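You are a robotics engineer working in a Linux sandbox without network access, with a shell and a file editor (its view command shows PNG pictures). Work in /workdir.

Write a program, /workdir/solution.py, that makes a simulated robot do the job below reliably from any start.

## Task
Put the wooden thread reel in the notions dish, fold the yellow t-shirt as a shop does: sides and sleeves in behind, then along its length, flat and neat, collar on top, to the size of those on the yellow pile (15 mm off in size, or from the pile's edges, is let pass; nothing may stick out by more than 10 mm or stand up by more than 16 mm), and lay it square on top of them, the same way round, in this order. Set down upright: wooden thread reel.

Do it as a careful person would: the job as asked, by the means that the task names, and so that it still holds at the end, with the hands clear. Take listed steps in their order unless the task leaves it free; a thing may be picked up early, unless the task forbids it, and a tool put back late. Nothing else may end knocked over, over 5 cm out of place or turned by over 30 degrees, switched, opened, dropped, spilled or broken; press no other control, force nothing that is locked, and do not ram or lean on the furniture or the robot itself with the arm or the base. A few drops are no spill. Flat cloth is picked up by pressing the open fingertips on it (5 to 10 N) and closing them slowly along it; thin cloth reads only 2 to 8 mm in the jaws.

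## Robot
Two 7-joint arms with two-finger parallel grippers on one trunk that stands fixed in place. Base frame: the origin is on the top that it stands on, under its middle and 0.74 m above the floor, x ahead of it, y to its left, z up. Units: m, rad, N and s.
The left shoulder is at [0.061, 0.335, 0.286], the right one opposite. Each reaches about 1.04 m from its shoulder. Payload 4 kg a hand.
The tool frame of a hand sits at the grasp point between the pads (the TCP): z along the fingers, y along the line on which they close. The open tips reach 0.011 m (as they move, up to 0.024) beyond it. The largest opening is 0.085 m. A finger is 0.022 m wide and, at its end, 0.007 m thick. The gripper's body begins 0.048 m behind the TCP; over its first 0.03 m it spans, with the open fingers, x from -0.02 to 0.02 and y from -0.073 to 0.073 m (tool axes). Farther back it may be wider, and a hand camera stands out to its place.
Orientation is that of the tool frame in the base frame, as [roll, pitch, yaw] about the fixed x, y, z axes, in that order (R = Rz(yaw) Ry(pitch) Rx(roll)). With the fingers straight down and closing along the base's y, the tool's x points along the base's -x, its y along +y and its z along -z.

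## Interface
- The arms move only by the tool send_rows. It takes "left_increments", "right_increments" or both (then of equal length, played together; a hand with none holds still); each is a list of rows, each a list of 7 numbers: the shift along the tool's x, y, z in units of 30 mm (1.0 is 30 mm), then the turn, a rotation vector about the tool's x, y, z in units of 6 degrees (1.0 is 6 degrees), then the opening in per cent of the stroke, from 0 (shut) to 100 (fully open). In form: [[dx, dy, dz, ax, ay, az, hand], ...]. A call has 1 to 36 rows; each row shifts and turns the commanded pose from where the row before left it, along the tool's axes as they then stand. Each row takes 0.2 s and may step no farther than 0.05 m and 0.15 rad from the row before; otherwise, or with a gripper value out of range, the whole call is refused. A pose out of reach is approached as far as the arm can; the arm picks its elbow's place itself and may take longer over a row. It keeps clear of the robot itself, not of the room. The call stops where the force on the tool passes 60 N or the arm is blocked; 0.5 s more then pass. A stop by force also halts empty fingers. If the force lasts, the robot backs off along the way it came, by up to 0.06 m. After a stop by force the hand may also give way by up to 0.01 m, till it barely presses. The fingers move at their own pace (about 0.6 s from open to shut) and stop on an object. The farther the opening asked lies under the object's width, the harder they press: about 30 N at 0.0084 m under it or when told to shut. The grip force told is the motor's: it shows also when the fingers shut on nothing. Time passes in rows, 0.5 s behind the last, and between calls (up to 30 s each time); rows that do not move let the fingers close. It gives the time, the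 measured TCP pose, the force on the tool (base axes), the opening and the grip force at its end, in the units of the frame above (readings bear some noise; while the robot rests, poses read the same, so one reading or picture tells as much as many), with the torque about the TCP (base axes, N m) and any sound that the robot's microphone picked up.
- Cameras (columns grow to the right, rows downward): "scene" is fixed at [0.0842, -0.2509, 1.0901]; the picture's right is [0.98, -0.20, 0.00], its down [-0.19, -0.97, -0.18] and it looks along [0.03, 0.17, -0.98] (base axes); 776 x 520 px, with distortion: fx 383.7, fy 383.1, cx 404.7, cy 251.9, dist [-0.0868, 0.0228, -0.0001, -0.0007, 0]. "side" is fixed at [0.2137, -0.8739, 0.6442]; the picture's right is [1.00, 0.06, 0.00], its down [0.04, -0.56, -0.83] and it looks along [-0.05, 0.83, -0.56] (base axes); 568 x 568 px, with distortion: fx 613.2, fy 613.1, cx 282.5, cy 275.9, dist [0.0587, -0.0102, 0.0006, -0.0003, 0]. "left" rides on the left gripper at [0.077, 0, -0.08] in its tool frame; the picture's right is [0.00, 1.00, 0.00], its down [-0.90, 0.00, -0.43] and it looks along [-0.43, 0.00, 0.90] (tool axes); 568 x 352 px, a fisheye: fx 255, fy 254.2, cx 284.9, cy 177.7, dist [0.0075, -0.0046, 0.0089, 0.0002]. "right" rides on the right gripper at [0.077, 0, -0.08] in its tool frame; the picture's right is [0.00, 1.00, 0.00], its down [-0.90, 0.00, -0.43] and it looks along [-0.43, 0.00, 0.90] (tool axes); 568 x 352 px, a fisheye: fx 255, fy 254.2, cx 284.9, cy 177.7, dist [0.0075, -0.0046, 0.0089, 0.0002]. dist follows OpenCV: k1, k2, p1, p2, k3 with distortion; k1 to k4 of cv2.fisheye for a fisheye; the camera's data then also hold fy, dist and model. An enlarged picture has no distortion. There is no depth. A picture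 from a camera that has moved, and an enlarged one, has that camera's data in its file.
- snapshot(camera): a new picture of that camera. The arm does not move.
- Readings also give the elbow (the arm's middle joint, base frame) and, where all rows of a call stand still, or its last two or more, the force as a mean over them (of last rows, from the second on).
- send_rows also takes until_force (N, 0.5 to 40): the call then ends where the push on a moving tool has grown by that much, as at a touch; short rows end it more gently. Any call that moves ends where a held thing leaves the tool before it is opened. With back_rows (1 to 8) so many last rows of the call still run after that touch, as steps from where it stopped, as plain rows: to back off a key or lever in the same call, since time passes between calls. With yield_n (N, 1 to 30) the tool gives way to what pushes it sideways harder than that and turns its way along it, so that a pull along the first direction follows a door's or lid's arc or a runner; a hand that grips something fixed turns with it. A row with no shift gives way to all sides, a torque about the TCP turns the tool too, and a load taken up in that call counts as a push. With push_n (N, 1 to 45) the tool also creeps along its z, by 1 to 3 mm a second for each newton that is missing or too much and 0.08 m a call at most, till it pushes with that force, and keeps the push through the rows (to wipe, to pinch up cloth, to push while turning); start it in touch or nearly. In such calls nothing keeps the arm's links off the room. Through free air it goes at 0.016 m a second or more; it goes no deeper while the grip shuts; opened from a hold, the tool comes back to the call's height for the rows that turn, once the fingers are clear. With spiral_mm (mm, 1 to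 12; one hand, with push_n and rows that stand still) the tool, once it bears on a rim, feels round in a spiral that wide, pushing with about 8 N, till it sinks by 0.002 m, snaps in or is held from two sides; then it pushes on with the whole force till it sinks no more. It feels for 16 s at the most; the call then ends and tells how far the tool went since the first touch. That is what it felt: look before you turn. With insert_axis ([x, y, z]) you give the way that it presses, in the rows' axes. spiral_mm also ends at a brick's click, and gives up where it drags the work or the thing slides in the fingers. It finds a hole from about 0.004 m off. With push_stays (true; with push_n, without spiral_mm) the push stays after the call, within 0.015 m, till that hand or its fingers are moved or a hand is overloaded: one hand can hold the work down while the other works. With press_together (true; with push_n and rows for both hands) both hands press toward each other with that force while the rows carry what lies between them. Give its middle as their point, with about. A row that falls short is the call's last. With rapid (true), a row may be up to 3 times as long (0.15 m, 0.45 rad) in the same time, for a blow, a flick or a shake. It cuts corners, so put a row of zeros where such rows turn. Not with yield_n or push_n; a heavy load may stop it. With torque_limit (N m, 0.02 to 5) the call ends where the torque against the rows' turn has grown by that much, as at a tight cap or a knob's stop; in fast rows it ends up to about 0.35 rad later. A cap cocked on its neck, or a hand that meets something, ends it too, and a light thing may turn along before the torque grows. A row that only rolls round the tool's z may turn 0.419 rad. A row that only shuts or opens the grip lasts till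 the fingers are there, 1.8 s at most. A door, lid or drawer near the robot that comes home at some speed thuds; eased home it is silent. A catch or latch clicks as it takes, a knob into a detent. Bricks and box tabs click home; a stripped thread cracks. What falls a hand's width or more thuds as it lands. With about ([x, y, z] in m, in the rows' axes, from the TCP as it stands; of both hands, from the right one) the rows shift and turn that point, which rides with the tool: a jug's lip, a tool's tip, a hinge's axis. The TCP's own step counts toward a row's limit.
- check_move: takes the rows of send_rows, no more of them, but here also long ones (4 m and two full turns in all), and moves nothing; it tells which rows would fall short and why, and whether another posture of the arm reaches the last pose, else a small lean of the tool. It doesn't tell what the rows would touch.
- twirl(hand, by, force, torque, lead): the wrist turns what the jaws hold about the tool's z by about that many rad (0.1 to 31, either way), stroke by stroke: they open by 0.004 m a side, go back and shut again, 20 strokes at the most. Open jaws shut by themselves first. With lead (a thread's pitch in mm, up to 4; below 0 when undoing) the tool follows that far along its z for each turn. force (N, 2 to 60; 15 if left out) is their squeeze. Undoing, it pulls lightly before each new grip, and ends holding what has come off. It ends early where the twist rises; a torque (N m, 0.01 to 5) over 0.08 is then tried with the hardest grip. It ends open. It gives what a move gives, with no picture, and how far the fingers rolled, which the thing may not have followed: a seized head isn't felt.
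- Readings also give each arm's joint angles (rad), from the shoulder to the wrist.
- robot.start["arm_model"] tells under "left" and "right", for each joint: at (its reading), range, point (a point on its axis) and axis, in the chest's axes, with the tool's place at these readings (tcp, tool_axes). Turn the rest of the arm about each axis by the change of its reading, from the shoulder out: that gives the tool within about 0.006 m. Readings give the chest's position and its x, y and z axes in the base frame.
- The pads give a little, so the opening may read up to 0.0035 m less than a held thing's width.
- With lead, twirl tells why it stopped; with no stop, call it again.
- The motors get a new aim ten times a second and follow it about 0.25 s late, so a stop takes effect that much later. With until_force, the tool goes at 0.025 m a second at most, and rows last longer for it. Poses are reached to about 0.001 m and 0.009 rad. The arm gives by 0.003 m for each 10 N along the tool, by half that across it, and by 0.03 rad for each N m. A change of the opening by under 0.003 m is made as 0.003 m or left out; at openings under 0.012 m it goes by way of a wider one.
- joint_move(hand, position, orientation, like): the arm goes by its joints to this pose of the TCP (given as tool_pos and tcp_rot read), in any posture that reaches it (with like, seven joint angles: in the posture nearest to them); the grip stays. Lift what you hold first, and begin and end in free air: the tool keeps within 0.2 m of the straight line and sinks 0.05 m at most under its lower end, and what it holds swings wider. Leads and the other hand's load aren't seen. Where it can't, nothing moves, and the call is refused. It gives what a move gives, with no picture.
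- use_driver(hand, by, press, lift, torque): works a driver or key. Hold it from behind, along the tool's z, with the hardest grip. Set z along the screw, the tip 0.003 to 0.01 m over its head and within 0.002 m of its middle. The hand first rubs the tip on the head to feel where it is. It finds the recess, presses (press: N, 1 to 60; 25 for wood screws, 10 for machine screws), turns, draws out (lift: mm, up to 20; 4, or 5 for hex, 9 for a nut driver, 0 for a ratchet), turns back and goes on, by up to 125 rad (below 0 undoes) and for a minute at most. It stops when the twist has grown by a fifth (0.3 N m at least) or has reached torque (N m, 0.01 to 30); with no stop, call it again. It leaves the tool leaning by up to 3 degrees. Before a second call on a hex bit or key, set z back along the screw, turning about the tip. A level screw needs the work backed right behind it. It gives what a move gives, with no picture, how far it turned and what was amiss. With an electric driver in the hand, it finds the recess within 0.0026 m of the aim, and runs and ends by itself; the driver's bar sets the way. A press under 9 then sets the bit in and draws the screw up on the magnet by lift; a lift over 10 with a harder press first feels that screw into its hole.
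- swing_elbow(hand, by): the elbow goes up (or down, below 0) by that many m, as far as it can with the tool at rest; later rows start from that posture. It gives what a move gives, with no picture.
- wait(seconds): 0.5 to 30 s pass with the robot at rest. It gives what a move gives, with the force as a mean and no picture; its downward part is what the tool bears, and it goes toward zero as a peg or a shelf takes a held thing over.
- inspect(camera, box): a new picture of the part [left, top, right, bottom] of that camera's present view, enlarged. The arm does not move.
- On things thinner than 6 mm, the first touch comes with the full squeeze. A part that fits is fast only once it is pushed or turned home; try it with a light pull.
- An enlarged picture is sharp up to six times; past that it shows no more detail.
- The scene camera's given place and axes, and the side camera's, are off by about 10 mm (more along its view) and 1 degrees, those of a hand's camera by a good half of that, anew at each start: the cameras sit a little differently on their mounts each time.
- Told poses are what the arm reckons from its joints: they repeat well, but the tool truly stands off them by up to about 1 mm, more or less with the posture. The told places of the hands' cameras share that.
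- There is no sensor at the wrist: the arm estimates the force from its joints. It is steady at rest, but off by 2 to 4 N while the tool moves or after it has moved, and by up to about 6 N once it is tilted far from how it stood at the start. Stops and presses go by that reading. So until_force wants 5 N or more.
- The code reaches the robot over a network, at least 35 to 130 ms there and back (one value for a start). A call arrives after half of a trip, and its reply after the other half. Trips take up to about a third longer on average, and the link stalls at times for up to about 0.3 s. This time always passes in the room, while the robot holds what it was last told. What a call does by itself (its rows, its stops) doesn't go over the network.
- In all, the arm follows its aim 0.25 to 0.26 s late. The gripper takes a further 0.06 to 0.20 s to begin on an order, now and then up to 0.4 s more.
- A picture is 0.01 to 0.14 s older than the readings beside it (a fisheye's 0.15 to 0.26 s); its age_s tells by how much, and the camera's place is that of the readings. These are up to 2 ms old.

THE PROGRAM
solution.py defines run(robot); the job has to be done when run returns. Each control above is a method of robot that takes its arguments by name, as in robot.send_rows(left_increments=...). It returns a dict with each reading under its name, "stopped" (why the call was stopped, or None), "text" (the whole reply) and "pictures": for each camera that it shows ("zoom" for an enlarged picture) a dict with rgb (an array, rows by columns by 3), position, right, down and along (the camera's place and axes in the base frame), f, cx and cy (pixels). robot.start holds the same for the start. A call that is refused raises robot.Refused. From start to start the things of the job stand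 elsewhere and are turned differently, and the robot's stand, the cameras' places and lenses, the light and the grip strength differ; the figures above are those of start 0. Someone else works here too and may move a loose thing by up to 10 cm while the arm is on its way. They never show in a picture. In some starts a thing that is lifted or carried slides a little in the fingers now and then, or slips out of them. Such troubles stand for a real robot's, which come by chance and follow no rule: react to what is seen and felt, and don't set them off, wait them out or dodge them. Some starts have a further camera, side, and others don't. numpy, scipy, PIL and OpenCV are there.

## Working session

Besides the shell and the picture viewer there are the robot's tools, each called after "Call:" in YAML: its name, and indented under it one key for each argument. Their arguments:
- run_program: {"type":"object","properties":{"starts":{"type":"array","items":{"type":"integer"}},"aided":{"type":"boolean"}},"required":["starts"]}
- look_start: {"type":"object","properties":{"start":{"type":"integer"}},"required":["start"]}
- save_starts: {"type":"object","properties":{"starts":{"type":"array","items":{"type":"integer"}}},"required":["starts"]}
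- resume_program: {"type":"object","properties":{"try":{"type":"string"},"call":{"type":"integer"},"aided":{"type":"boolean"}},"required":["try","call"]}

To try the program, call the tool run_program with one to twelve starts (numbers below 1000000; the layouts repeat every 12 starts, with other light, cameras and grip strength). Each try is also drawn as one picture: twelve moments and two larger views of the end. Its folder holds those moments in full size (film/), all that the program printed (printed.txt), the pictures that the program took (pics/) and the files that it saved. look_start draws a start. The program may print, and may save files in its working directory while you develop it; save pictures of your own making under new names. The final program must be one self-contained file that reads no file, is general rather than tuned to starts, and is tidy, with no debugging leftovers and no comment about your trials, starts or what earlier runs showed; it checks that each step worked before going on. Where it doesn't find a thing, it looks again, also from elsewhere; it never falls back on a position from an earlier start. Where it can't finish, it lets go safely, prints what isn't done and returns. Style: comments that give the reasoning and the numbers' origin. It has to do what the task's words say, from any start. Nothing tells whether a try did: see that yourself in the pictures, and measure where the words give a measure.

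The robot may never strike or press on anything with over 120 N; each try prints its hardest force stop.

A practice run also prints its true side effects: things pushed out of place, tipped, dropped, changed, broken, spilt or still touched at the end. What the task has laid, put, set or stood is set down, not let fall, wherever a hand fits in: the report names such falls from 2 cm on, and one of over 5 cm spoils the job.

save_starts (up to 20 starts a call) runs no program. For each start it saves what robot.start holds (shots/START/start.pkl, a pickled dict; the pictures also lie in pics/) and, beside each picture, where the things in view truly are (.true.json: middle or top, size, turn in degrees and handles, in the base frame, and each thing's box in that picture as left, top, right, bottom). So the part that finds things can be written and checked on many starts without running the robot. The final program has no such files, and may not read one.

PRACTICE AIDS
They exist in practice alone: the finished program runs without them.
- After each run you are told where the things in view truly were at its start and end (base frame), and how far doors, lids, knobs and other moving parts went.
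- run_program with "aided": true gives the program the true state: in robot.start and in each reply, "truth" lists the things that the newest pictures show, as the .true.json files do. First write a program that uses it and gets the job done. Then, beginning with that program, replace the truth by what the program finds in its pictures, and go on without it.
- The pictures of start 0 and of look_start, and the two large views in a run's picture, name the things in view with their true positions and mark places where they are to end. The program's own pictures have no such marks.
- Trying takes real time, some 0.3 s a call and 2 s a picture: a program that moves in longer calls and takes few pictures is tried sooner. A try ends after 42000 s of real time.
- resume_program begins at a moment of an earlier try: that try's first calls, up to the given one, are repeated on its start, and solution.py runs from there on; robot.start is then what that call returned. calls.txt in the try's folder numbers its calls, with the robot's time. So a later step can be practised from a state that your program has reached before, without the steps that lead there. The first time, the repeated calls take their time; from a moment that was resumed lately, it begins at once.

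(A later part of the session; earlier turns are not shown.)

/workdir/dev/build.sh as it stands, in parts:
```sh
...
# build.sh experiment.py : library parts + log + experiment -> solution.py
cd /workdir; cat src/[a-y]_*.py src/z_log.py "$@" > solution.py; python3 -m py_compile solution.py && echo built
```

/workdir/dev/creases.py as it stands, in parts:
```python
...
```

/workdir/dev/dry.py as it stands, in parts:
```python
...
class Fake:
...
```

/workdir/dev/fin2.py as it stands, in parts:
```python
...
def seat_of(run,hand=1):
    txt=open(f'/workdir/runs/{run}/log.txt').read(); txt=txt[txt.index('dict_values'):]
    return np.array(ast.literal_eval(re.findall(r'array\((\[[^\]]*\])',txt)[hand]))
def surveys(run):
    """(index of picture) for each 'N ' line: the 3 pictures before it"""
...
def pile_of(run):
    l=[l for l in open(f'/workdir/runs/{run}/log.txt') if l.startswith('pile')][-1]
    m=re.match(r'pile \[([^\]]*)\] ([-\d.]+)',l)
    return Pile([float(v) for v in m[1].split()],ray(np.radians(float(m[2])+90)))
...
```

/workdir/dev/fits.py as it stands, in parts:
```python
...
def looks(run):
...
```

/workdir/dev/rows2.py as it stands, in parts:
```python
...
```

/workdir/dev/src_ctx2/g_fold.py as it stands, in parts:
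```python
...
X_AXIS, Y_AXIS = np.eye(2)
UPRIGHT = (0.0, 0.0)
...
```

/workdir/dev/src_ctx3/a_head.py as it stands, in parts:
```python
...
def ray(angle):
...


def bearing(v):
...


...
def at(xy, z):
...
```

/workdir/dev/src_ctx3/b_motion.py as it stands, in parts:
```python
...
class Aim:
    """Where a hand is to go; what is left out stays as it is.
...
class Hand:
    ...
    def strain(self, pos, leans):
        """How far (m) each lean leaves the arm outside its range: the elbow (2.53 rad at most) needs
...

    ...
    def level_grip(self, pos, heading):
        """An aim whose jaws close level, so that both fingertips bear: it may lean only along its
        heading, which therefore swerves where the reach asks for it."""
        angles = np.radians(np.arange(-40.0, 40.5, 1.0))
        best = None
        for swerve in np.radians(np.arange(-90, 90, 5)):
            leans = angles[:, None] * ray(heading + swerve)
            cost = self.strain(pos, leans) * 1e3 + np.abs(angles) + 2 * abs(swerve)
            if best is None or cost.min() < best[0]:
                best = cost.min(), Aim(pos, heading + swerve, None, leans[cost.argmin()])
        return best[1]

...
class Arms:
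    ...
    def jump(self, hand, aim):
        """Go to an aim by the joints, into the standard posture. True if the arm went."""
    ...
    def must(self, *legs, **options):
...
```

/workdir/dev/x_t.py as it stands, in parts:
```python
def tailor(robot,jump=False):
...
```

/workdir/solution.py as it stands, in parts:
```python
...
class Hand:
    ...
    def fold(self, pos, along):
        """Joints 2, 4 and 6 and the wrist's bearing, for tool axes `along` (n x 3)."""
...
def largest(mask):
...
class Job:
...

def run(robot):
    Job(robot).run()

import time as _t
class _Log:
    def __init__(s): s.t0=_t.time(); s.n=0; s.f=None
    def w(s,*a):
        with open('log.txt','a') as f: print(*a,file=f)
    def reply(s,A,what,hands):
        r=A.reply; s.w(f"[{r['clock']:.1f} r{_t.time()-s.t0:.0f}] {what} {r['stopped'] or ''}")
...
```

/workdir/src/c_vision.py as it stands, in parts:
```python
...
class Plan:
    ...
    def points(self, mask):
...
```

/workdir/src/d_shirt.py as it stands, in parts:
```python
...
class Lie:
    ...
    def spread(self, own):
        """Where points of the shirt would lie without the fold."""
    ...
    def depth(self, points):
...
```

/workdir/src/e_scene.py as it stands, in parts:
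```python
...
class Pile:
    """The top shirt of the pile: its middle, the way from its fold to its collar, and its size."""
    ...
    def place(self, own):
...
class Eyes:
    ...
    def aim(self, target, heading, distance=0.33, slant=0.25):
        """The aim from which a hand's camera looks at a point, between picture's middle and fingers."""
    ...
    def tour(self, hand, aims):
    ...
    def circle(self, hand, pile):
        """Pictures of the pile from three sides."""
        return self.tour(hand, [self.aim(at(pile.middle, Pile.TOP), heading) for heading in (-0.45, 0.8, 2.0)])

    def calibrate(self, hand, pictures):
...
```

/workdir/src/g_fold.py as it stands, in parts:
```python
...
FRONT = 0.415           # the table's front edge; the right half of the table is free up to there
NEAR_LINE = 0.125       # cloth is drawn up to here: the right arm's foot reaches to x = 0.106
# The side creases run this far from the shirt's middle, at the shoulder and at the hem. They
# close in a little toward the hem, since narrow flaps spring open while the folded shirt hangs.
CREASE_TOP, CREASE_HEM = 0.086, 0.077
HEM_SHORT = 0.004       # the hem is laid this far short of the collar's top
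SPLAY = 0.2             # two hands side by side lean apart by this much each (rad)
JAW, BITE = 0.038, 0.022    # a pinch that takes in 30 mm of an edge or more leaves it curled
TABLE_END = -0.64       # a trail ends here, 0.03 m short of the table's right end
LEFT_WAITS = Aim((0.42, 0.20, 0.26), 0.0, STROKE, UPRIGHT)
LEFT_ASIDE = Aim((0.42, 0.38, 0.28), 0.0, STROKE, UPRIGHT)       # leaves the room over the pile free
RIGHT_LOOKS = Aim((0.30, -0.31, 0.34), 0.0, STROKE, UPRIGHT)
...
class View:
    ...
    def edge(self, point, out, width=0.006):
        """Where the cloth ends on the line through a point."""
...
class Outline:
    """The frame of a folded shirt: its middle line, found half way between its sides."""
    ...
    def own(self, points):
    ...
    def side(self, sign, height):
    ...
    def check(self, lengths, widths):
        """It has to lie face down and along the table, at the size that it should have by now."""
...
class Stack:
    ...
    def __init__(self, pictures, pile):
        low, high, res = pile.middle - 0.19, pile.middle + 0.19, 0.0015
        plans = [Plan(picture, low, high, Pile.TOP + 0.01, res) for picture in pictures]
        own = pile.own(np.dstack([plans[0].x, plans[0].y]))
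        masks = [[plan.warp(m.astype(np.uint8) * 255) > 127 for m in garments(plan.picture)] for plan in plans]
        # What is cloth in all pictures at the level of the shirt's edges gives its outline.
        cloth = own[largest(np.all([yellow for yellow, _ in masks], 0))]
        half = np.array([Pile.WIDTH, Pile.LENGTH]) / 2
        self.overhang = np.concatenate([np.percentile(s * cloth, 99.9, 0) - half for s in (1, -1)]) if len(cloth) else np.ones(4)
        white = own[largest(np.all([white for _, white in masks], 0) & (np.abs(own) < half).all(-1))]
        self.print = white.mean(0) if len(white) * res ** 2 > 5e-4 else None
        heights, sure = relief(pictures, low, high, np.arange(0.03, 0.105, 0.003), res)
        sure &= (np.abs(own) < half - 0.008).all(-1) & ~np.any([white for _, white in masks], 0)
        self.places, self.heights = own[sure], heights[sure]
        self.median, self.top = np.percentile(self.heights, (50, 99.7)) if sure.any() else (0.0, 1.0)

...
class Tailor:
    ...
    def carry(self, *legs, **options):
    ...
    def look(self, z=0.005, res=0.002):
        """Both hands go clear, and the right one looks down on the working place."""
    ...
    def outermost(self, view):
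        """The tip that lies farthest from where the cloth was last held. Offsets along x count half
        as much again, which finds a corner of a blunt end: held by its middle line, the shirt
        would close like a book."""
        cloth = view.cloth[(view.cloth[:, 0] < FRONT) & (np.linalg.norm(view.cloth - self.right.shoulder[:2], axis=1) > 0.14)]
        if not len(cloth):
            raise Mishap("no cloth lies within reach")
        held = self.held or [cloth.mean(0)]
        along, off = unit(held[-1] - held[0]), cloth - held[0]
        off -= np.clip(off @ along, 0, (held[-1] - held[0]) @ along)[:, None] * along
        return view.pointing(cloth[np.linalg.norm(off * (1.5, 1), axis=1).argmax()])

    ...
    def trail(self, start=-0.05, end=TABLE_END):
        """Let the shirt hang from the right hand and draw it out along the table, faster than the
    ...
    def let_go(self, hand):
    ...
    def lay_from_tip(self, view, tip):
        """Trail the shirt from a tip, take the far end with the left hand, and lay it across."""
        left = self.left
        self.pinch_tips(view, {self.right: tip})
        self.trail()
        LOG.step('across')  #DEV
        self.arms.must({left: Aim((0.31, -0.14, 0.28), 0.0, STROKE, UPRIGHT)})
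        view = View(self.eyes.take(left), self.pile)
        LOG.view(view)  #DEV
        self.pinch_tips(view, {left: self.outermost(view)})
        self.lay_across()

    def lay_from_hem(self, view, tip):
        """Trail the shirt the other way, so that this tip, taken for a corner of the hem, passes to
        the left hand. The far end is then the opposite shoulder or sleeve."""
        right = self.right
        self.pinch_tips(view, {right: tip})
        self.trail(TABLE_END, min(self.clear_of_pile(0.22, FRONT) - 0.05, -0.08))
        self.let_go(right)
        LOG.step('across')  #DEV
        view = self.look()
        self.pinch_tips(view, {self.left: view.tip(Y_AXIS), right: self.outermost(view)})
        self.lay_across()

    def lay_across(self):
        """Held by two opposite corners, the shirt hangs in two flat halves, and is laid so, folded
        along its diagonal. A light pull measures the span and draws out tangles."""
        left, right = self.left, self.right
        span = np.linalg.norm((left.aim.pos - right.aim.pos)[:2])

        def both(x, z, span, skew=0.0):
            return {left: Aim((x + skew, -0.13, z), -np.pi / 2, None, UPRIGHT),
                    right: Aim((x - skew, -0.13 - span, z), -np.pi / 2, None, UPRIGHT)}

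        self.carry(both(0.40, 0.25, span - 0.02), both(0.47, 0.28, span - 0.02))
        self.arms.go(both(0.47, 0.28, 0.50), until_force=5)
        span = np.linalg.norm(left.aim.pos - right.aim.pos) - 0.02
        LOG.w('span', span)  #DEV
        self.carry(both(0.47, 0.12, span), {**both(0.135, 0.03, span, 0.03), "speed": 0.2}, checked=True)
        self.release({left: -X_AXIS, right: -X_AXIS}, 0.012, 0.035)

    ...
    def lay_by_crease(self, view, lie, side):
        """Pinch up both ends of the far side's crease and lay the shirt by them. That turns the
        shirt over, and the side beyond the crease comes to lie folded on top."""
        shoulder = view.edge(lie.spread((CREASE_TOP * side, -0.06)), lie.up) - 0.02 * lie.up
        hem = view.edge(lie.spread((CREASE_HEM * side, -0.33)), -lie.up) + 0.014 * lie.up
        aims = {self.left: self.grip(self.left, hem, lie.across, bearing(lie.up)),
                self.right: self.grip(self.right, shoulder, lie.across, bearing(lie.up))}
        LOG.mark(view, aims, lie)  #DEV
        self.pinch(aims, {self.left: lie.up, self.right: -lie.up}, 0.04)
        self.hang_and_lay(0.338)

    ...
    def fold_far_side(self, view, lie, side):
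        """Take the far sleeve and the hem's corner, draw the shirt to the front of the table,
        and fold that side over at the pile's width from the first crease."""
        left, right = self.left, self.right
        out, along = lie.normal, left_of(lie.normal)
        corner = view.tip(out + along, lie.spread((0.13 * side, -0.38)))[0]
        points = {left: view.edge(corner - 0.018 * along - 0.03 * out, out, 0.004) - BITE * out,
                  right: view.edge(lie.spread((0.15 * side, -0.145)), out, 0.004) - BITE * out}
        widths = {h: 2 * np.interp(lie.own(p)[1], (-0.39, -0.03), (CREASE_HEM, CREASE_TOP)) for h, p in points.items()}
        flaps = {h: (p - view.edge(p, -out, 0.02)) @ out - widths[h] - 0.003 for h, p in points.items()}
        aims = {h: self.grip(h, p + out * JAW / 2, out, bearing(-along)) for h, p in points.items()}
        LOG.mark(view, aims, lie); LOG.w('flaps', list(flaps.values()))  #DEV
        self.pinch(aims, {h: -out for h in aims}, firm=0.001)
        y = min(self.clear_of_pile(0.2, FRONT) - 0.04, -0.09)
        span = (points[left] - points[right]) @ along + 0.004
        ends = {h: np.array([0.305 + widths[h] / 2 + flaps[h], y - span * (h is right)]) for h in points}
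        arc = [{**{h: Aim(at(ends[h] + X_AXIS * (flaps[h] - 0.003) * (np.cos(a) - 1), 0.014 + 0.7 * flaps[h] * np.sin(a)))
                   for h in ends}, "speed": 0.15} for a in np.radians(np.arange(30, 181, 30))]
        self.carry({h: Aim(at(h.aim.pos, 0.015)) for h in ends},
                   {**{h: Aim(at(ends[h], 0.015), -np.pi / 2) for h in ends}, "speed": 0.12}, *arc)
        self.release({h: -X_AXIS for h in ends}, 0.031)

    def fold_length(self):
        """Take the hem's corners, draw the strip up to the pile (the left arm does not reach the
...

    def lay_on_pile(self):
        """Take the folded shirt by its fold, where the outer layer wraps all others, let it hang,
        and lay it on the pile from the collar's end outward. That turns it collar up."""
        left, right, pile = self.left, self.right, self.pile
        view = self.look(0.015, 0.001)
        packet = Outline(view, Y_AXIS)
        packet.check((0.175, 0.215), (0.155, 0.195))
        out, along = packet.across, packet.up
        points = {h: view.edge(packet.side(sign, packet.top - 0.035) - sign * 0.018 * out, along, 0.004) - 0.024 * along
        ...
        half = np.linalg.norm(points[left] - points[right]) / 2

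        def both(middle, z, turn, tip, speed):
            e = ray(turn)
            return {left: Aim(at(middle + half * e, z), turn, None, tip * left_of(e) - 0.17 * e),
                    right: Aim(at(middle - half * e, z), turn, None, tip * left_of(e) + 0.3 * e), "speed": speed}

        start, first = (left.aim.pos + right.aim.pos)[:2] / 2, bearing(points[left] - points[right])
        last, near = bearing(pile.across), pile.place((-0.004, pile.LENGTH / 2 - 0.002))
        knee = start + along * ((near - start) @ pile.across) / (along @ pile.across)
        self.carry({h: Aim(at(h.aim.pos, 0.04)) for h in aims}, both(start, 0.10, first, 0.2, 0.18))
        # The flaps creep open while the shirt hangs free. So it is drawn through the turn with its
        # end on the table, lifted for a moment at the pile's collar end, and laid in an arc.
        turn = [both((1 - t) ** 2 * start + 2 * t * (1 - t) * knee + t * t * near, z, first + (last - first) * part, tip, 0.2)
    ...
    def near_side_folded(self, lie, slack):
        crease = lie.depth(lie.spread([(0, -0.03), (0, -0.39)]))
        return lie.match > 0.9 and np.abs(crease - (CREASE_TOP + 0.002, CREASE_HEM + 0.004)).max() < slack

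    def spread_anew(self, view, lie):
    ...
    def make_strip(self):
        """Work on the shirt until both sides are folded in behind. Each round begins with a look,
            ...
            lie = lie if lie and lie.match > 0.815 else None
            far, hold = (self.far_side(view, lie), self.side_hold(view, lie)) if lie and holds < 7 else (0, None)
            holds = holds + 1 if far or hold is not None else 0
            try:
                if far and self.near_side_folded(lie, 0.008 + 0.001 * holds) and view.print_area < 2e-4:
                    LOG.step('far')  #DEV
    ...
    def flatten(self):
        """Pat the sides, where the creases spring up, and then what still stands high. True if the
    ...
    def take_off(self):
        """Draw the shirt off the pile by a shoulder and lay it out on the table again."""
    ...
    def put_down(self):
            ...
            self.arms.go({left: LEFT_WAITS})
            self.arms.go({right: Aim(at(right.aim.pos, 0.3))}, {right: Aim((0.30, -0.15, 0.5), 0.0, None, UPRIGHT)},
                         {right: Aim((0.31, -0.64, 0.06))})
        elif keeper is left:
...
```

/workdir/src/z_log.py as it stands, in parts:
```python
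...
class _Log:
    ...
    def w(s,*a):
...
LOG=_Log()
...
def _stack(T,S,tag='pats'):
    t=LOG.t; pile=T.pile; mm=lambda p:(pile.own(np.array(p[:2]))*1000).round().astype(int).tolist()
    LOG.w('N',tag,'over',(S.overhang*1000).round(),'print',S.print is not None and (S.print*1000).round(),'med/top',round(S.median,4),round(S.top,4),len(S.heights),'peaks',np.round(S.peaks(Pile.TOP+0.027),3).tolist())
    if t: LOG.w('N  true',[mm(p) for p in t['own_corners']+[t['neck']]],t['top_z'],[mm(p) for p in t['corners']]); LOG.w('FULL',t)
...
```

View /workdir/pics/a.png

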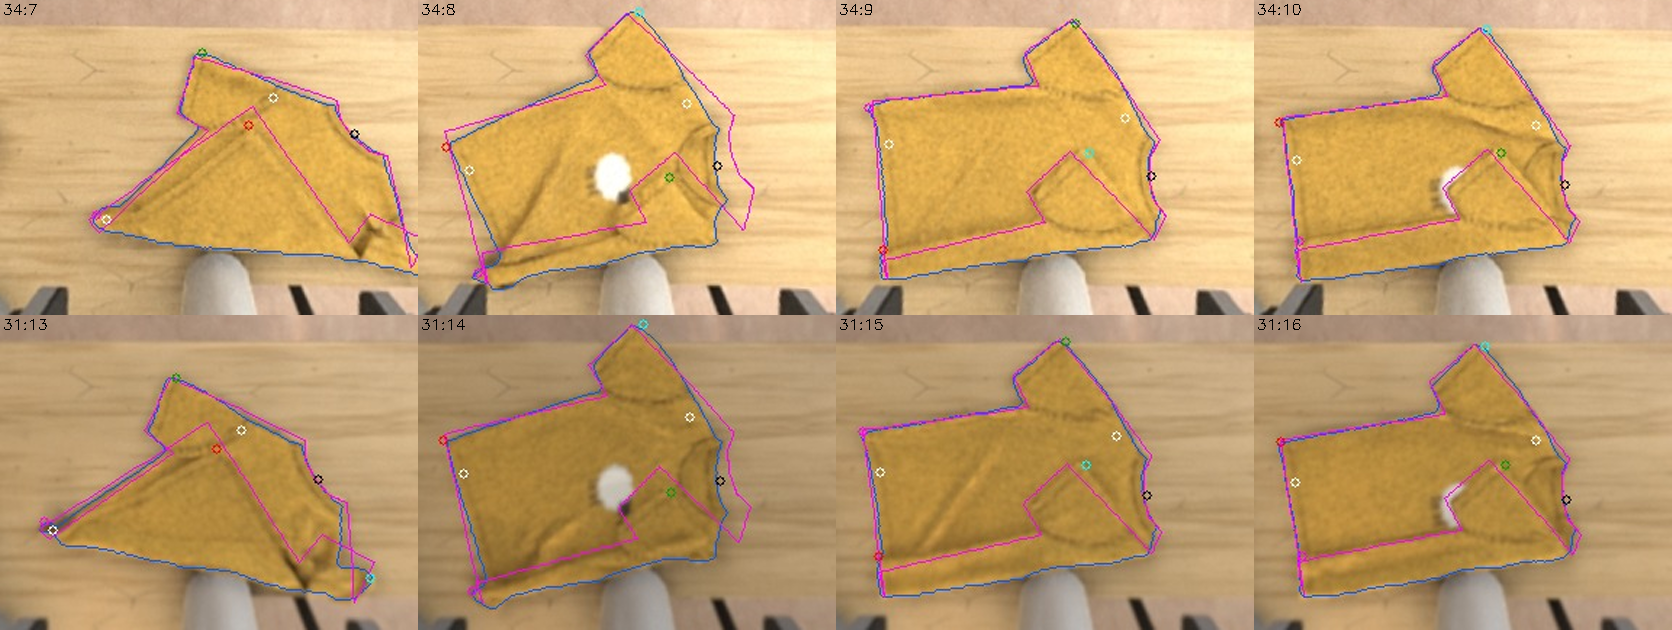

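```bash
cd /workdir; cp -r src dev/src_ctx4; python3 - <<'E'
import re
def sub(f,a,b,n=1):
    s=open(f).read(); assert s.count(a)>=1,(f,a); open(f,'w').write(s.replace(a,b) if n==0 else s.replace(a,b,n))
g='src/g_fold.py'
sub(g,'''# The side creases run this far from the shirt's middle, at the shoulder and at the hem. They
# close in a little toward the hem, since narrow flaps spring open while the folded shirt hangs.
CREASE_TOP, CREASE_HEM = 0.086, 0.077
''','''# The first crease runs this far from the shirt's middle, at the shoulder and at the hem, and the
# second leaves the strip this wide, at the armpit and at the hem. Both lie under the pile's
# measure, most of all at the hem, since the flaps give a little when the folded shirt is carried.
CREASE_TOP, CREASE_HEM = 0.085, 0.079
WIDTH_ARMPIT, WIDTH_HEM = 0.173, 0.157
''')
sub(g,'''TABLE_END = -0.64       # a trail ends here, 0.03 m short of the table's right end
''','''TABLE_END = -0.64       # a trail ends here, 0.03 m short of the table's right end
LETTING_GO = -0.55      # a bundle is let go no nearer to that end, or it may roll off
''')
sub(g,'''        hem = view.edge(lie.spread((CREASE_HEM * side, -0.33)), -lie.up) + 0.014 * lie.up
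''','''        flank = view.edge(lie.spread((0, -0.35)), side * lie.across)
        hem = view.edge(flank - side * (0.137 - CREASE_HEM) * lie.across, -lie.up) + 0.014 * lie.up
''')
sub(g,'''        widths = {h: 2 * np.interp(lie.own(p)[1], (-0.39, -0.03), (CREASE_HEM, CREASE_TOP)) for h, p in points.items()}
''','''        widths = {left: WIDTH_HEM, right: WIDTH_ARMPIT}
''')
sub(g,'''        arc = [{**{h: Aim(at(ends[h] + X_AXIS * (flaps[h] - 0.003) * (np.cos(a) - 1), 0.014 + 0.7 * flaps[h] * np.sin(a)))
                   for h in ends}, "speed": 0.15} for a in np.radians(np.arange(30, 181, 30))]
''','''        # The sleeve is laid a little toward the hem, which draws the crease in at the shoulder.
        throws = {h: np.array([0.006 - 2 * flaps[h], 0.018 * (h is right)]) for h in ends}
        arc = [{**{h: Aim(at(ends[h] + throws[h] * (1 - np.cos(a)) / 2, 0.014 + 0.7 * flaps[h] * np.sin(a)))
                   for h in ends}, "speed": 0.15} for a in np.radians(np.arange(30, 181, 30))]
''')
sub(g,'''        crease = lie.depth(lie.spread([(0, -0.03), (0, -0.39)]))
        return lie.match > 0.9 and np.abs(crease - (CREASE_TOP + 0.002, CREASE_HEM + 0.004)).max() < slack
''','''        """The far shoulder often keeps a small pleat, for which the fit puts the middle 5 mm nearer."""
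        crease = lie.depth(lie.spread([(0, -0.03), (0, -0.39)]))
        return lie.match > 0.935 and np.abs(crease - (CREASE_TOP - 0.003, CREASE_HEM + 0.005)).max() < slack
''')
sub(g,"self.near_side_folded(lie, 0.008 + 0.001 * holds)","self.near_side_folded(lie, 0.011 + 0.001 * holds)")
sub(g,"if lie and holds < 7 else","if lie and holds < 6 else")
sub(g,'''            self.trail()
            self.let_go(right)
        elif''','''            self.trail(end=LETTING_GO)
            self.let_go(right)
        elif''')
sub(g,'''            self.trail()
        except Mishap:''','''            self.trail(end=LETTING_GO)
        except Mishap:''')
sub(g,"{right: Aim((0.31, -0.64, 0.06))})","{right: Aim((0.31, LETTING_GO, 0.06))})")
sub(g,"{right: Aim((0.30, -0.15, 0.5), 0.0, None, UPRIGHT)}","{right: Aim((0.30, -0.12, 0.5), 0.0, None, UPRIGHT)}")
sub(g,"self.trail(TABLE_END, min(","self.trail(TABLE_END + 0.03, min(")
sub(g,"cloth = view.cloth[(view.cloth[:, 0] < FRONT) & (np.linalg.norm","cloth = view.cloth[(view.cloth[:, 0] < FRONT - 0.005) & (np.linalg.norm")
sub(g,'''        self.carry(both(0.47, 0.12, span), {**both(0.135, 0.03, span, 0.03), "speed": 0.2}, checked=True)
''','''        x = np.interp(span, (0.26, 0.34), (0.185, 0.135))        # a short span ends before the right arm's foot
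        self.carry(both(0.47, 0.12, span), {**both(x, 0.03, span, 0.03), "speed": 0.2}, checked=True)
''')
sub(g,'''    def lay_on_pile(self):''','''    def press_creases(self):
        """Press the side creases of the folded shirt, so that they keep their places on the way."""
        left, right = self.left, self.right
        packet = Outline(self.look(0.015, 0.001), Y_AXIS)
        packet.check((0.175, 0.215), (0.155, 0.195))
        signs, legs = {left: 1, right: -1}, []

        def both(height, z, speed=1.0):
            return {**{h: Aim(at(packet.side(s, height) - 0.009 * s * packet.across, z), bearing(packet.across), 0.014,
                              -SPLAY * s * packet.across) for h, s in signs.items()}, "speed": speed}

        heights = packet.bottom + np.array([0.045, 0.056, 0.087, 0.098, 0.129, 0.14])
        for height in heights:
            legs += [both(height, 0.035), both(height, 0.004, 0.08), both(height, 0.002), both(height, 0.035)]
        self.arms.must(both(heights[0], 0.14), *legs[:3])
        self.arms.must(*legs[3:])

    def lay_on_pile(self):''')
sub(g,"pile.place((-0.004, pile.LENGTH / 2 - 0.002))","pile.place((-0.004, pile.LENGTH / 2 + 0.005))")
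b='src/b_motion.py'
sub(b,'''            cost = self.strain(pos, leans) * 1e3 + np.abs(angles) + 2 * abs(swerve)
''','''            # The camera stands out by 0.1 m, and has to keep off the other arm's foot.
            room = np.linalg.norm(pos[:2] + 0.085 * ray(heading + swerve) - self.shoulder[:2] * (1, -1))
            cost = (self.strain(pos, leans) + max(0.115 - room, 0)) * 1e3 + np.abs(angles) + 2 * abs(swerve)
''')
E
grep -n "pile \[" -A1 runs/033_start26/log.txt | cut -c1-400; grep -n -E "^(STEP|lie)" runs/033_start26/log.txt | cut -c1-80 | tail -8; sed -n '/STEP crease/,/STEP far/p' runs/033_start26/log.txt | grep "^\[" | cut -c1-80; cat runs/033_start26/calls.txt | awk '{print}' | sed -n '95,135p' | cut -c1-100; ls runs/033_start26/pics | grep 000
```

```text
62:pile [0.21953897 0.11910645] -255.4619702914324 dict_values([array([ 0.00220477, -0.00063003, -0.00254789,  0.00866602, -0.00020271,
63-        0.00304623]), array([-0.00119163, -0.00529911, -0.00573056, -0.02919633,  0.00151852,
--
285:pile [0.21998652 0.11761728] -255.24184170978535 dict_values([array([ 0.00220477, -0.00063003, -0.00254789,  0.00866602, -0.00020271,
286-        0.00304623]), array([-0.00119163, -0.00529911, -0.00573056, -0.02919633,  0.00151852,
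152:STEP side
179:lie 0.099268 0.0021839999999999997 (np.float64(0.9358838115479986), array([ 
180:STEP crease
211:lie 0.092724 0.0 (np.float64(0.9652375434530707), array([ 0.217, -0.469, -1.
212:STEP far
235:STEP length
290:STEP pile
358:STEP END
[195.9 r873] go 23 rows {} arrived=True 
[197.7 r898] go 6 rows {} arrived=True 
[199.1 r915] go 4 rows {} arrived=True 
[200.4 r933] go 4 rows {} arrived=True 
[201.8 r951] go 4 rows {} arrived=True 
[204.9 r984] go 13 rows {} arrived=True 
[208.1 r1019] go 13 rows {} arrived=True 
[209.9 r1035] go 6 rows {} arrived=True 
[213.8 r1038] go 16 rows {} arrived=True 
[215.8 r1039] jump 
95 204.9 s send_rows
96 208.1 s send_rows
97 209.9 s send_rows
98 213.8 s send_rows
99 215.8 s joint_move
100 215.8 s snapshot
101 216.2 s check_move
102 221.4 s send_rows
103 223.2 s send_rows
104 224.5 s send_rows
105 225.9 s send_rows
106 227.2 s send_rows
107 231.8 s send_rows
108 233.9 s send_rows
109 239.1 s send_rows
110 239.1 s snapshot
111 245.7 s send_rows
112 245.8 s check_move
113 248.3 s send_rows
114 250.1 s send_rows
115 251.4 s send_rows
116 252.8 s send_rows
117 254.2 s send_rows
118 258.1 s send_rows
119 258.2 s snapshot
120 261.3 s send_rows
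121 263.4 s send_rows
122 266.9 s send_rows
123 272.7 s send_rows
124 276.0 s send_rows
125 276.0 s snapshot
126 279.1 s send_rows
127 279.2 s snapshot
128 281.6 s send_rows
129 281.6 s snapshot
130 286.5 s send_rows
131 289.0 s send_rows
132 289.1 s snapshot
133 292.3 s send_rows
134 292.4 s check_move
135 294.4 s send_rows
000_left.json
000_left.png
000_right.json
000_right.png
000_scene.json
000_scene.png
000_side.json
000_side.png
```

```bash
cd /workdir; python3 - <<'E'
def sub(f,a,b,n=1):
    s=open(f).read(); assert s.count(a)>=1,(f,a); open(f,'w').write(s.replace(a,b) if n==0 else s.replace(a,b,n))
sub('src/e_scene.py','''        """Pictures of the pile from three sides."""
        return self.tour(hand, [self.aim(at(pile.middle, Pile.TOP), heading) for heading in (-0.45, 0.8, 2.0)])
''','''        """Pictures of the pile from three sides, two of them from straight over the corners of its
        fold. A camera stands 0.134 m aside from the point that it looks at."""
        targets = [pile.place((u, -0.105)) - 0.134 * ray(heading) for u, heading in ((-0.1, -0.45), (0.1, 0.8))]
        return self.tour(hand, [self.aim(at(target, Pile.TOP), heading)
                                for target, heading in zip(targets + [pile.middle], (-0.45, 0.8, 2.0))])
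''')
g='src/g_fold.py'
sub(g,'''        white = own[largest(np.all([white for _, white in masks], 0)''','''        # Seen from straight over an edge, cloth that hangs down there shows how far it truly sticks out.
        cameras, outlines = pile.own(np.array([p.place[:2] for p in pictures])), [own[largest(yellow)] for yellow, _ in masks]
        self.beyond = np.array([np.percentile(s * outlines[np.abs(s * cameras[:, i] - 0.1).argmin()][:, i], 99.9) - half[i]
                                for s in (1, -1) for i in (0, 1)]) if len(cloth) else np.ones(4)
        white = own[largest(np.all([white for _, white in masks], 0)''')
sub('src/z_log.py',"'over',(S.overhang*1000).round(),","'over',(S.overhang*1000).round(),'beyond',(S.beyond*1000).round(),")
E
cat > dev/mk.py <<'E'
# mk.py RUN 'python lines' : experiment that restores seats and pile from RUN's log, -> solution.py
import sys,re,ast,subprocess
txt=open(f'/workdir/runs/{sys.argv[1]}/log.txt').read(); i=txt.index('pile [')
m=re.match(r'pile \[([^\]]*)\] ([-\d.]+)',txt[i:]); seats=[ast.literal_eval(x) for x in re.findall(r'array\((\[[^\]]*\])',txt[i:])[:2]]
body='\n'.join('    '+l for l in sys.argv[2].split('\n'))
open('/workdir/dev/ex.py','w').write(f'''
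def run(robot):
    J=Job(robot); T=J.tailor; A=J.arms; L,R=A.left,A.right; LOG.until=1e9
    J.eyes.seats={{L:np.array({seats[0]}),R:np.array({seats[1]})}}
    T.pile=Pile({[float(v) for v in m[1].split()]},ray(np.radians({m[2]}+90)))
    LOG.w('pile',T.pile.middle,np.degrees(bearing(T.pile.up))-90,J.eyes.seats.values())
{body}
    LOG.w('STEP END')
''')
subprocess.run(['/workdir/dev/build.sh','dev/ex.py'])
E
python3 dev/mk.py 033_start26 'T.make_strip(); T.fold_length(); T.press_creases(); T.lay_on_pile(); T.flatten()'; cat dev/dry4.py | head -40
```

```text
built
exec(open('/workdir/dev/fin.py').read().split("if __name__=='__main__':\n  ims")[0])
import tempfile
sys.path.insert(0,'/workdir/dev'); from dry import Fake
Fake.check_move=lambda s,**k:{'text':'every row is in reach'}
os.chdir(tempfile.mkdtemp())
run='031_start22'; L=list(looks(run)); pile=L[0][1]
def job(fs):
    import itertools
    r=Fake(); it=itertools.cycle([raw(f) for f in fs]); r.snapshot=lambda camera:{**r.r,'pictures':{camera:next(it)}}
    J=Job(r); J.arms.jump(J.arms.left,LEFT_WAITS); J.arms.jump(J.arms.right,RIGHT_LOOKS); J.tailor.pile=pile; J.eyes.seats[J.arms.right]=seat_of(run); return J
F=[x[0] for x in L]
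J=job(F[-14:-12]); J.tailor.fold_length(); print('length ok')
J=job(F[-12:-11]); J.tailor.lay_on_pile(); print('pile ok')
J=job(F[-3:]); print(J.tailor.flatten()); J.tailor.take_off()
J=job([x for x in F if 'right' in x][3:6]); J.find_pile(); print(J.tailor.pile.middle)
os.system("grep '^N\\|^size\\|^TIGHT' log.txt")
```

```bash
cd /workdir; cat > dev/dry5.py <<'E'
exec(open('/workdir/dev/fin2.py').read().split("if __na"+"me__=='__main__':\n  ims")[0])
import tempfile,itertools
sys.path.insert(0,'/workdir/dev'); from dry import Fake
Fake.check_move=lambda s,**k:{'text':'every row is in reach'}
os.chdir(tempfile.mkdtemp())
run='033_start26'; L=list(looks(run)); pile=pile_of(run); F=[x[0] for x in L]
def job(fs):
    r=Fake(); it=itertools.cycle([raw(f) for f in fs]); r.snapshot=lambda camera:{**r.r,'pictures':{camera:next(it)}}
    J=Job(r); J.arms.jump(J.arms.left,LEFT_WAITS); J.arms.jump(J.arms.right,RIGHT_LOOKS); J.tailor.pile=pile; J.eyes.seats[J.arms.right]=seat_of(run); return J
S=surveys(run); s0,s1=[n for t,n in S if t=='size']; last=[n for t,n in S if t=='pats'][-1]
J=job(F[s0-3:s0-1]); J.tailor.make_strip(); print('strip ok')
J=job(F[s0-1:s0+1]); J.tailor.fold_length(); print('length ok')
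J=job(F[s1-1:s1]); exec(sys.argv[1] if len(sys.argv)>1 else ''); J.tailor.lay_on_pile(); print('pile ok')
J=job(F[last-3:last]); print(J.tailor.flatten()); J.tailor.take_off()
os.system("grep '^N\\|^size\\|^STEP\\|^flaps' log.txt")
E
python3 dev/dry5.py 'J.tailor.press_creases()' | cut -c1-200
```

```text
STEP crease
STEP far
flaps [np.float64(0.04737498506977239), np.float64(0.08973039524851939)]
size 0.384 [0.18  0.171 0.166 0.164 0.163 0.162 0.158 0.157 0.155 0.154] 0.0 89
size 0.194 [0.186 0.184 0.182 0.177 0.174 0.173 0.172 0.169 0.166 0.165] 0.0 92
size 0.194 [0.186 0.184 0.182 0.177 0.174 0.173 0.172 0.169 0.166 0.165] 0.0 92
N laid over [  9. -14.   9.   6.] beyond [13. -8. 11.  5.] print [ -5. -63.] med/top 0.0502 0.0532 388 peaks []
N  true [[-367, 13], [-424, 49], [-460, 91], [-342, 92], [-432, 99]] 0.093 [[-375, 166], [-472, 54], [-366, -42], [-290, 90]]
N pats over [  9. -14.   9.   6.] beyond [13. -8. 11.  5.] print [ -5. -63.] med/top 0.0502 0.0532 388 peaks []
N  true [[-367, 13], [-424, 49], [-460, 91], [-342, 92], [-432, 99]] 0.093 [[-375, 166], [-472, 54], [-366, -42], [-290, 90]]
strip ok
length ok
pile ok
True
```

Call:
resume_program:
  try: "033_start26"
  call: 99
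  aided: true

```text
start 26: the program crashed; ended at 276 s after 27 calls; force stops 0; side effects: sheep shirt is still touched; picture: runs/034_start26/film.png
truly, at the start (base frame, m): wooden thread reel middle [0.176, 0.341, 0.025], turned 52.0 degrees; notions dish top [0.313, 0.348, 0.004], turned 57.0 degrees; yellow t-shirt middle [0.193, -0.18, 0.029], its own corners (two of the hem, then the upper outer ends) [[0.248, -0.148, 0.002], [0.237, -0.214, 0.002], [0.212, -0.264, 0.004], [0.165, -0.157, 0.001]], the middle of its top edge [0.194, -0.242, 0.027], 21% lying open; folded yellow t-shirt middle [0.218, 0.117, 0.03], turned 105.0 degrees; folded yellow t-shirt middle [0.222, 0.121, 0.01], turned 102.0 degrees
truly, at the end (base frame, m): wooden thread reel middle [0.31, 0.346, 0.029], turned 52.0 degrees; notions dish top [0.313, 0.347, 0.004], turned 57.0 degrees; yellow t-shirt middle [0.291, -0.111, 0.012], its own corners (two of the hem, then the upper outer ends) [[0.261, -0.216, 0.006], [0.318, -0.184, 0.004], [0.266, -0.127, 0.018], [0.345, -0.133, 0.006]], the middle of its top edge [0.297, -0.207, 0.002], 28% lying open; folded yellow t-shirt middle [0.218, 0.117, 0.03], turned 105.0 degrees; folded yellow t-shirt middle [0.222, 0.121, 0.01], turned 102.0 degrees
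truly, parts that move: red bobbins drawer slides from 0 (shut) to 129 (open) mm: 0 at the start, 0 to 0 on the way, 0 at the end; red thread drawer slides from 0 (shut) to 129 (open) mm: 0 at the start, 0 to 0 on the way, 0 at the end; red beads drawer slides from 0 (shut) to 129 (open) mm: 0 at the start, 0 to 0 on the way, 0 at the end; red buttons drawer slides from 0 (shut) to 129 (open) mm: 0 at the start, 0 to 0 on the way, 0 at the end; pink beads drawer slides from 0 (shut) to 129 (open) mm: 0 at the start, 0 to 0 on the way, 0 at the end; pink buttons drawer slides from 0 (shut) to 129 (open) mm: 0 at the start, 0 to 0 on the way, 0 at the end; pink thread drawer slides from 0 (shut) to 129 (open) mm: 0 at the start, 0 to 0 on the way, 0 at the end; dress form torso turns from 0 (shut) to 360 (open) degrees: -0 at the start, -0 to -0 on the way, -0 at the end
Traceback (most recent call last):
  File "solution.py", line 1575, in run
    T.make_strip(); T.fold_length(); T.press_creases(); T.lay_on_pile(); T.flatten()
                                     ~~~~~~~~~~~~~~~^^
  File "solution.py", line 1266, in press_creases
    self.arms.must(*legs[3:])
    ~~~~~~~~~~~~~~^^^^^^^^^^^
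  File "solution.py", line 248, in must
    raise Mishap(self.reply["stopped"] or "a hand does not get to its place")
<run_path>.Mishap: stopped in row 3 (right hand): the held thing left the tool; the commanded pose is now the measured one
```

```bash
cd /workdir; cut -c1-200 runs/034_start26/log.txt | tail -42; tail -8 runs/034_start26/calls.txt; python3 dev/rows2.py 034 26 420
```

```text
    R [0.299, -0.31, 0.364] F[0.9, 0.0, 0.2] gap 85.1 gf 0.0 q[0.39, -0.19, 0.25, 1.84, 0.04, 1.49, -0.15]
    T [[0.281, -0.061, 0.007], [0.319, -0.073, 0.012], [0.268, -0.34, 0.021], [0.344, -0.365, 0.009]] neck [0.286, -0.431, 0.002] open 0.54 top 0.028 [[0.207, -0.416, 0.014], [0.371, -0.426, 0.003], [
size 0.385 [0.178 0.174 0.173 0.172 0.171 0.17  0.166 0.162 0.159 0.155] 0.0 88
[245.5 r1838] go 24 rows {} arrived=True 
    L [0.228, -0.06, 0.142] F[-0.7, -1.0, -0.1] gap 38.4 gf 0.0 q[0.77, 0.55, -0.61, 1.83, 0.46, 0.89, 1.53]
    R [0.4, -0.2, 0.223] F[-0.5, -0.7, 1.5] gap 84.7 gf 0.0 q[0.48, 0.22, 0.14, 1.89, -0.04, 1.03, -0.32]
[248.1 r1844] go 10 rows {} arrived=True 
    L [0.244, -0.056, 0.026] F[-0.5, -1.4, 9.1] gap 39.1 gf 2.0 q[0.84, 0.75, -0.46, 1.94, 0.66, 0.58, 1.42]
    R [0.366, -0.06, 0.026] F[-0.9, -1.1, 13.6] gap 38.8 gf 1.7 q[0.74, 0.69, 0.07, 1.94, -0.14, 0.55, -0.6]
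[249.8 r1858] go 6 rows {} arrived=True 
    L [0.243, -0.055, 0.028] F[-0.7, -2.6, 11.9] gap 4.6 gf 8.0 q[0.84, 0.75, -0.46, 1.94, 0.66, 0.6, 1.41]
    R [0.367, -0.061, 0.028] F[0.1, -2.1, 11.7] gap 1.9 gf 37.8 q[0.73, 0.69, 0.06, 1.95, -0.15, 0.55, -0.6]
[251.2 r1869] go 4 rows {} arrived=True 
    L [0.243, -0.055, 0.028] F[-0.4, -4.2, 10.8] gap 2.3 gf 37.5 q[0.84, 0.75, -0.46, 1.94, 0.66, 0.59, 1.41]
TIGHT 0.0034 [(0.0046, 8.0)] [(0.0023, 37.5)]
[256.1 r1896] go 18 rows {} arrived=True 
    L [0.237, -0.008, 0.171] F[0.8, -0.1, 0.8] gap 2.3 gf 37.9 q[0.68, 0.41, -0.65, 1.94, 0.44, 0.91, 1.58]
    R [0.363, -0.011, 0.172] F[-0.6, 0.5, 0.7] gap 1.5 gf 37.9 q[0.8, 0.5, 0.07, 1.66, -0.12, 1.06, -0.68]
    T [[0.269, 0.001, 0.159], [0.317, -0.014, 0.146], [0.268, -0.099, 0.021], [0.344, -0.124, 0.009]] neck [0.287, -0.191, 0.002] open 0.33 top 0.162 [[0.207, -0.176, 0.014], [0.372, -0.184, 0.003], [
collar [ 0.2935 -0.15  ] [ 0.305      -0.02154968]
[258.6 r1913] go 8 rows {} arrived=True 
    L [0.228, -0.173, 0.047] F[-1.8, 0.3, 1.2] gap 2.3 gf 38.4 q[1.12, 0.69, -0.15, 1.99, 0.79, 0.06, 1.15]
    R [0.353, -0.17, 0.046] F[0.2, 0.2, 2.2] gap 1.5 gf 37.8 q[0.86, 0.71, 0.22, 1.93, 0.13, 0.84, -0.77]
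[261.3 r1929] go 7 rows {} arrived=True 
    L [0.228, -0.202, 0.107] F[-0.8, -0.5, 1.8] gap 25.5 gf 0.1 q[0.96, 0.64, -0.42, 1.86, 0.71, 0.33, 1.25]
    R [0.353, -0.199, 0.106] F[0.1, 0.3, 1.2] gap 25.5 gf 0.0 q[0.84, 0.56, 0.25, 1.96, 0.17, 0.96, -0.72]
[264.8 r1931] go 15 rows {} arrived=True 
    L [0.258, -0.04, 0.222] F[-0.4, -0.3, 0.3] gap 25.5 gf 0.0 q[0.52, 0.16, -0.5, 2.11, -0.12, 0.49, 0.65]
[268.5 r1933] go 15 rows {} arrived=True 
    L [0.42, 0.202, 0.282] F[1.2, -1.2, -0.7] gap 85.1 gf 0.1 q[0.28, 0.21, -0.06, 1.71, 0.0, 1.22, -0.35]
    R [0.3, -0.311, 0.364] F[0.3, 0.2, -0.9] gap 85.1 gf 0.0 q[0.58, -0.21, 0.4, 1.84, 0.07, 1.49, -0.2]
[270.6 r1934] jump 
    R [0.3, -0.31, 0.364] F[0.1, -1.1, 0.1] gap 85.1 gf 0.0 q[0.13, -0.18, 0.04, 1.83, 0.01, 1.48, -0.09]
    T [[0.26, -0.213, 0.007], [0.318, -0.183, 0.004], [0.266, -0.125, 0.018], [0.345, -0.132, 0.007]] neck [0.296, -0.205, 0.002] open 0.28 top 0.043 [[0.2, -0.037, 0.01], [0.217, -0.222, 0.023], [0.3
size 0.194 [0.183 0.184 0.185 0.18  0.178 0.177 0.178 0.178 0.177 0.176] 0.0 96
[275.3 r1948] go 15 rows {} arrived=True 
    L [0.387, -0.165, 0.028] F[0.5, -0.7, 5.6] gap 14.1 gf 0.6 q[0.86, 1.03, -0.1, 1.12, -0.09, 1.09, -0.97]
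    R [0.215, -0.175, 0.03] F[-1.6, 3.1, 15.3] gap 13.7 gf 2.3 q[0.71, 0.56, -0.28, 2.48, 0.82, 0.34, -1.67]
[276.4 r1955] go 26 rows {} arrived=False stopped in row 3 (right hand): the held thing left the tool; the commanded pose is now the measured one
    >> stopped in row 3 (right hand): the held thing left the tool; the commanded pose is now the measured one
    L [0.384, -0.154, 0.044] F[0.5, -0.2, -2.2] gap 14.1 gf 0.0 q[0.84, 0.99, -0.1, 1.16, -0.09, 1.1, -0.96]
    R [0.213, -0.168, 0.046] F[-0.3, -0.1, 2.2] gap 15.2 gf 0.1 q[0.71, 0.5, -0.34, 2.47, 0.76, 0.4, -1.66]
119 258.6 s send_rows
120 261.3 s send_rows
121 264.8 s send_rows
122 268.5 s send_rows
123 270.6 s joint_move
124 270.6 s snapshot
125 275.3 s send_rows
126 276.4 s send_rows
```

View /workdir/pics/a.png

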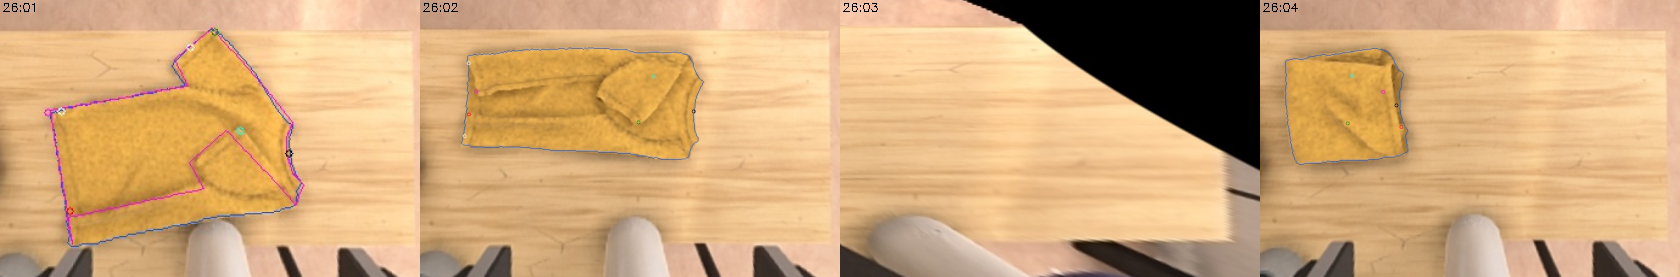

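```bash
cd /workdir
python3 - <<'E'
def sub(f,a,b,n=1):
    s=open(f).read(); assert s.count(a)>=1,(f,a); open(f,'w').write(s.replace(a,b) if n==0 else s.replace(a,b,n))
g='/workdir/src/g_fold.py'
sub(g,"bearing(packet.across), 0.014,","bearing(packet.across), 0.03,")
sub(g,"np.array([0.045, 0.056, 0.087, 0.098, 0.129, 0.14])","np.array([0.052, 0.064, 0.076, 0.126, 0.138, 0.15])")
E
python3 dev/mk.py 033_start26 'T.press_creases(); T.lay_on_pile(); T.flatten()'
```

```text
built
```

Call:
resume_program:
  try: "034_start26"
  call: 123
  aided: true

```text
start 26: the program crashed; ended at 277 s after 4 calls; force stops 0; side effects: sheep shirt is still touched; picture: runs/035_start26/film.png
truly, at the start (base frame, m): wooden thread reel middle [0.176, 0.341, 0.025], turned 52.0 degrees; notions dish top [0.313, 0.348, 0.004], turned 57.0 degrees; yellow t-shirt middle [0.193, -0.18, 0.029], its own corners (two of the hem, then the upper outer ends) [[0.248, -0.148, 0.002], [0.237, -0.214, 0.002], [0.212, -0.264, 0.004], [0.165, -0.157, 0.001]], the middle of its top edge [0.194, -0.242, 0.027], 21% lying open; folded yellow t-shirt middle [0.218, 0.117, 0.03], turned 105.0 degrees; folded yellow t-shirt middle [0.222, 0.121, 0.01], turned 102.0 degrees
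truly, at the end (base frame, m): wooden thread reel middle [0.31, 0.346, 0.029], turned 52.0 degrees; notions dish top [0.313, 0.347, 0.004], turned 57.0 degrees; yellow t-shirt middle [0.291, -0.112, 0.012], its own corners (two of the hem, then the upper outer ends) [[0.263, -0.217, 0.006], [0.319, -0.184, 0.004], [0.266, -0.129, 0.018], [0.345, -0.133, 0.006]], the middle of its top edge [0.298, -0.207, 0.002], 28% lying open; folded yellow t-shirt middle [0.218, 0.117, 0.03], turned 105.0 degrees; folded yellow t-shirt middle [0.222, 0.121, 0.01], turned 102.0 degrees
Traceback (most recent call last):
  File "solution.py", line 1575, in run
    T.press_creases(); T.lay_on_pile(); T.flatten()
    ~~~~~~~~~~~~~~~^^
  File "solution.py", line 1266, in press_creases
    self.arms.must(*legs[3:])
    ~~~~~~~~~~~~~~^^^^^^^^^^^
  File "solution.py", line 248, in must
    raise Mishap(self.reply["stopped"] or "a hand does not get to its place")
<run_path>.Mishap: stopped in row 3 (right hand): the held thing left the tool; the commanded pose is now the measured one
```

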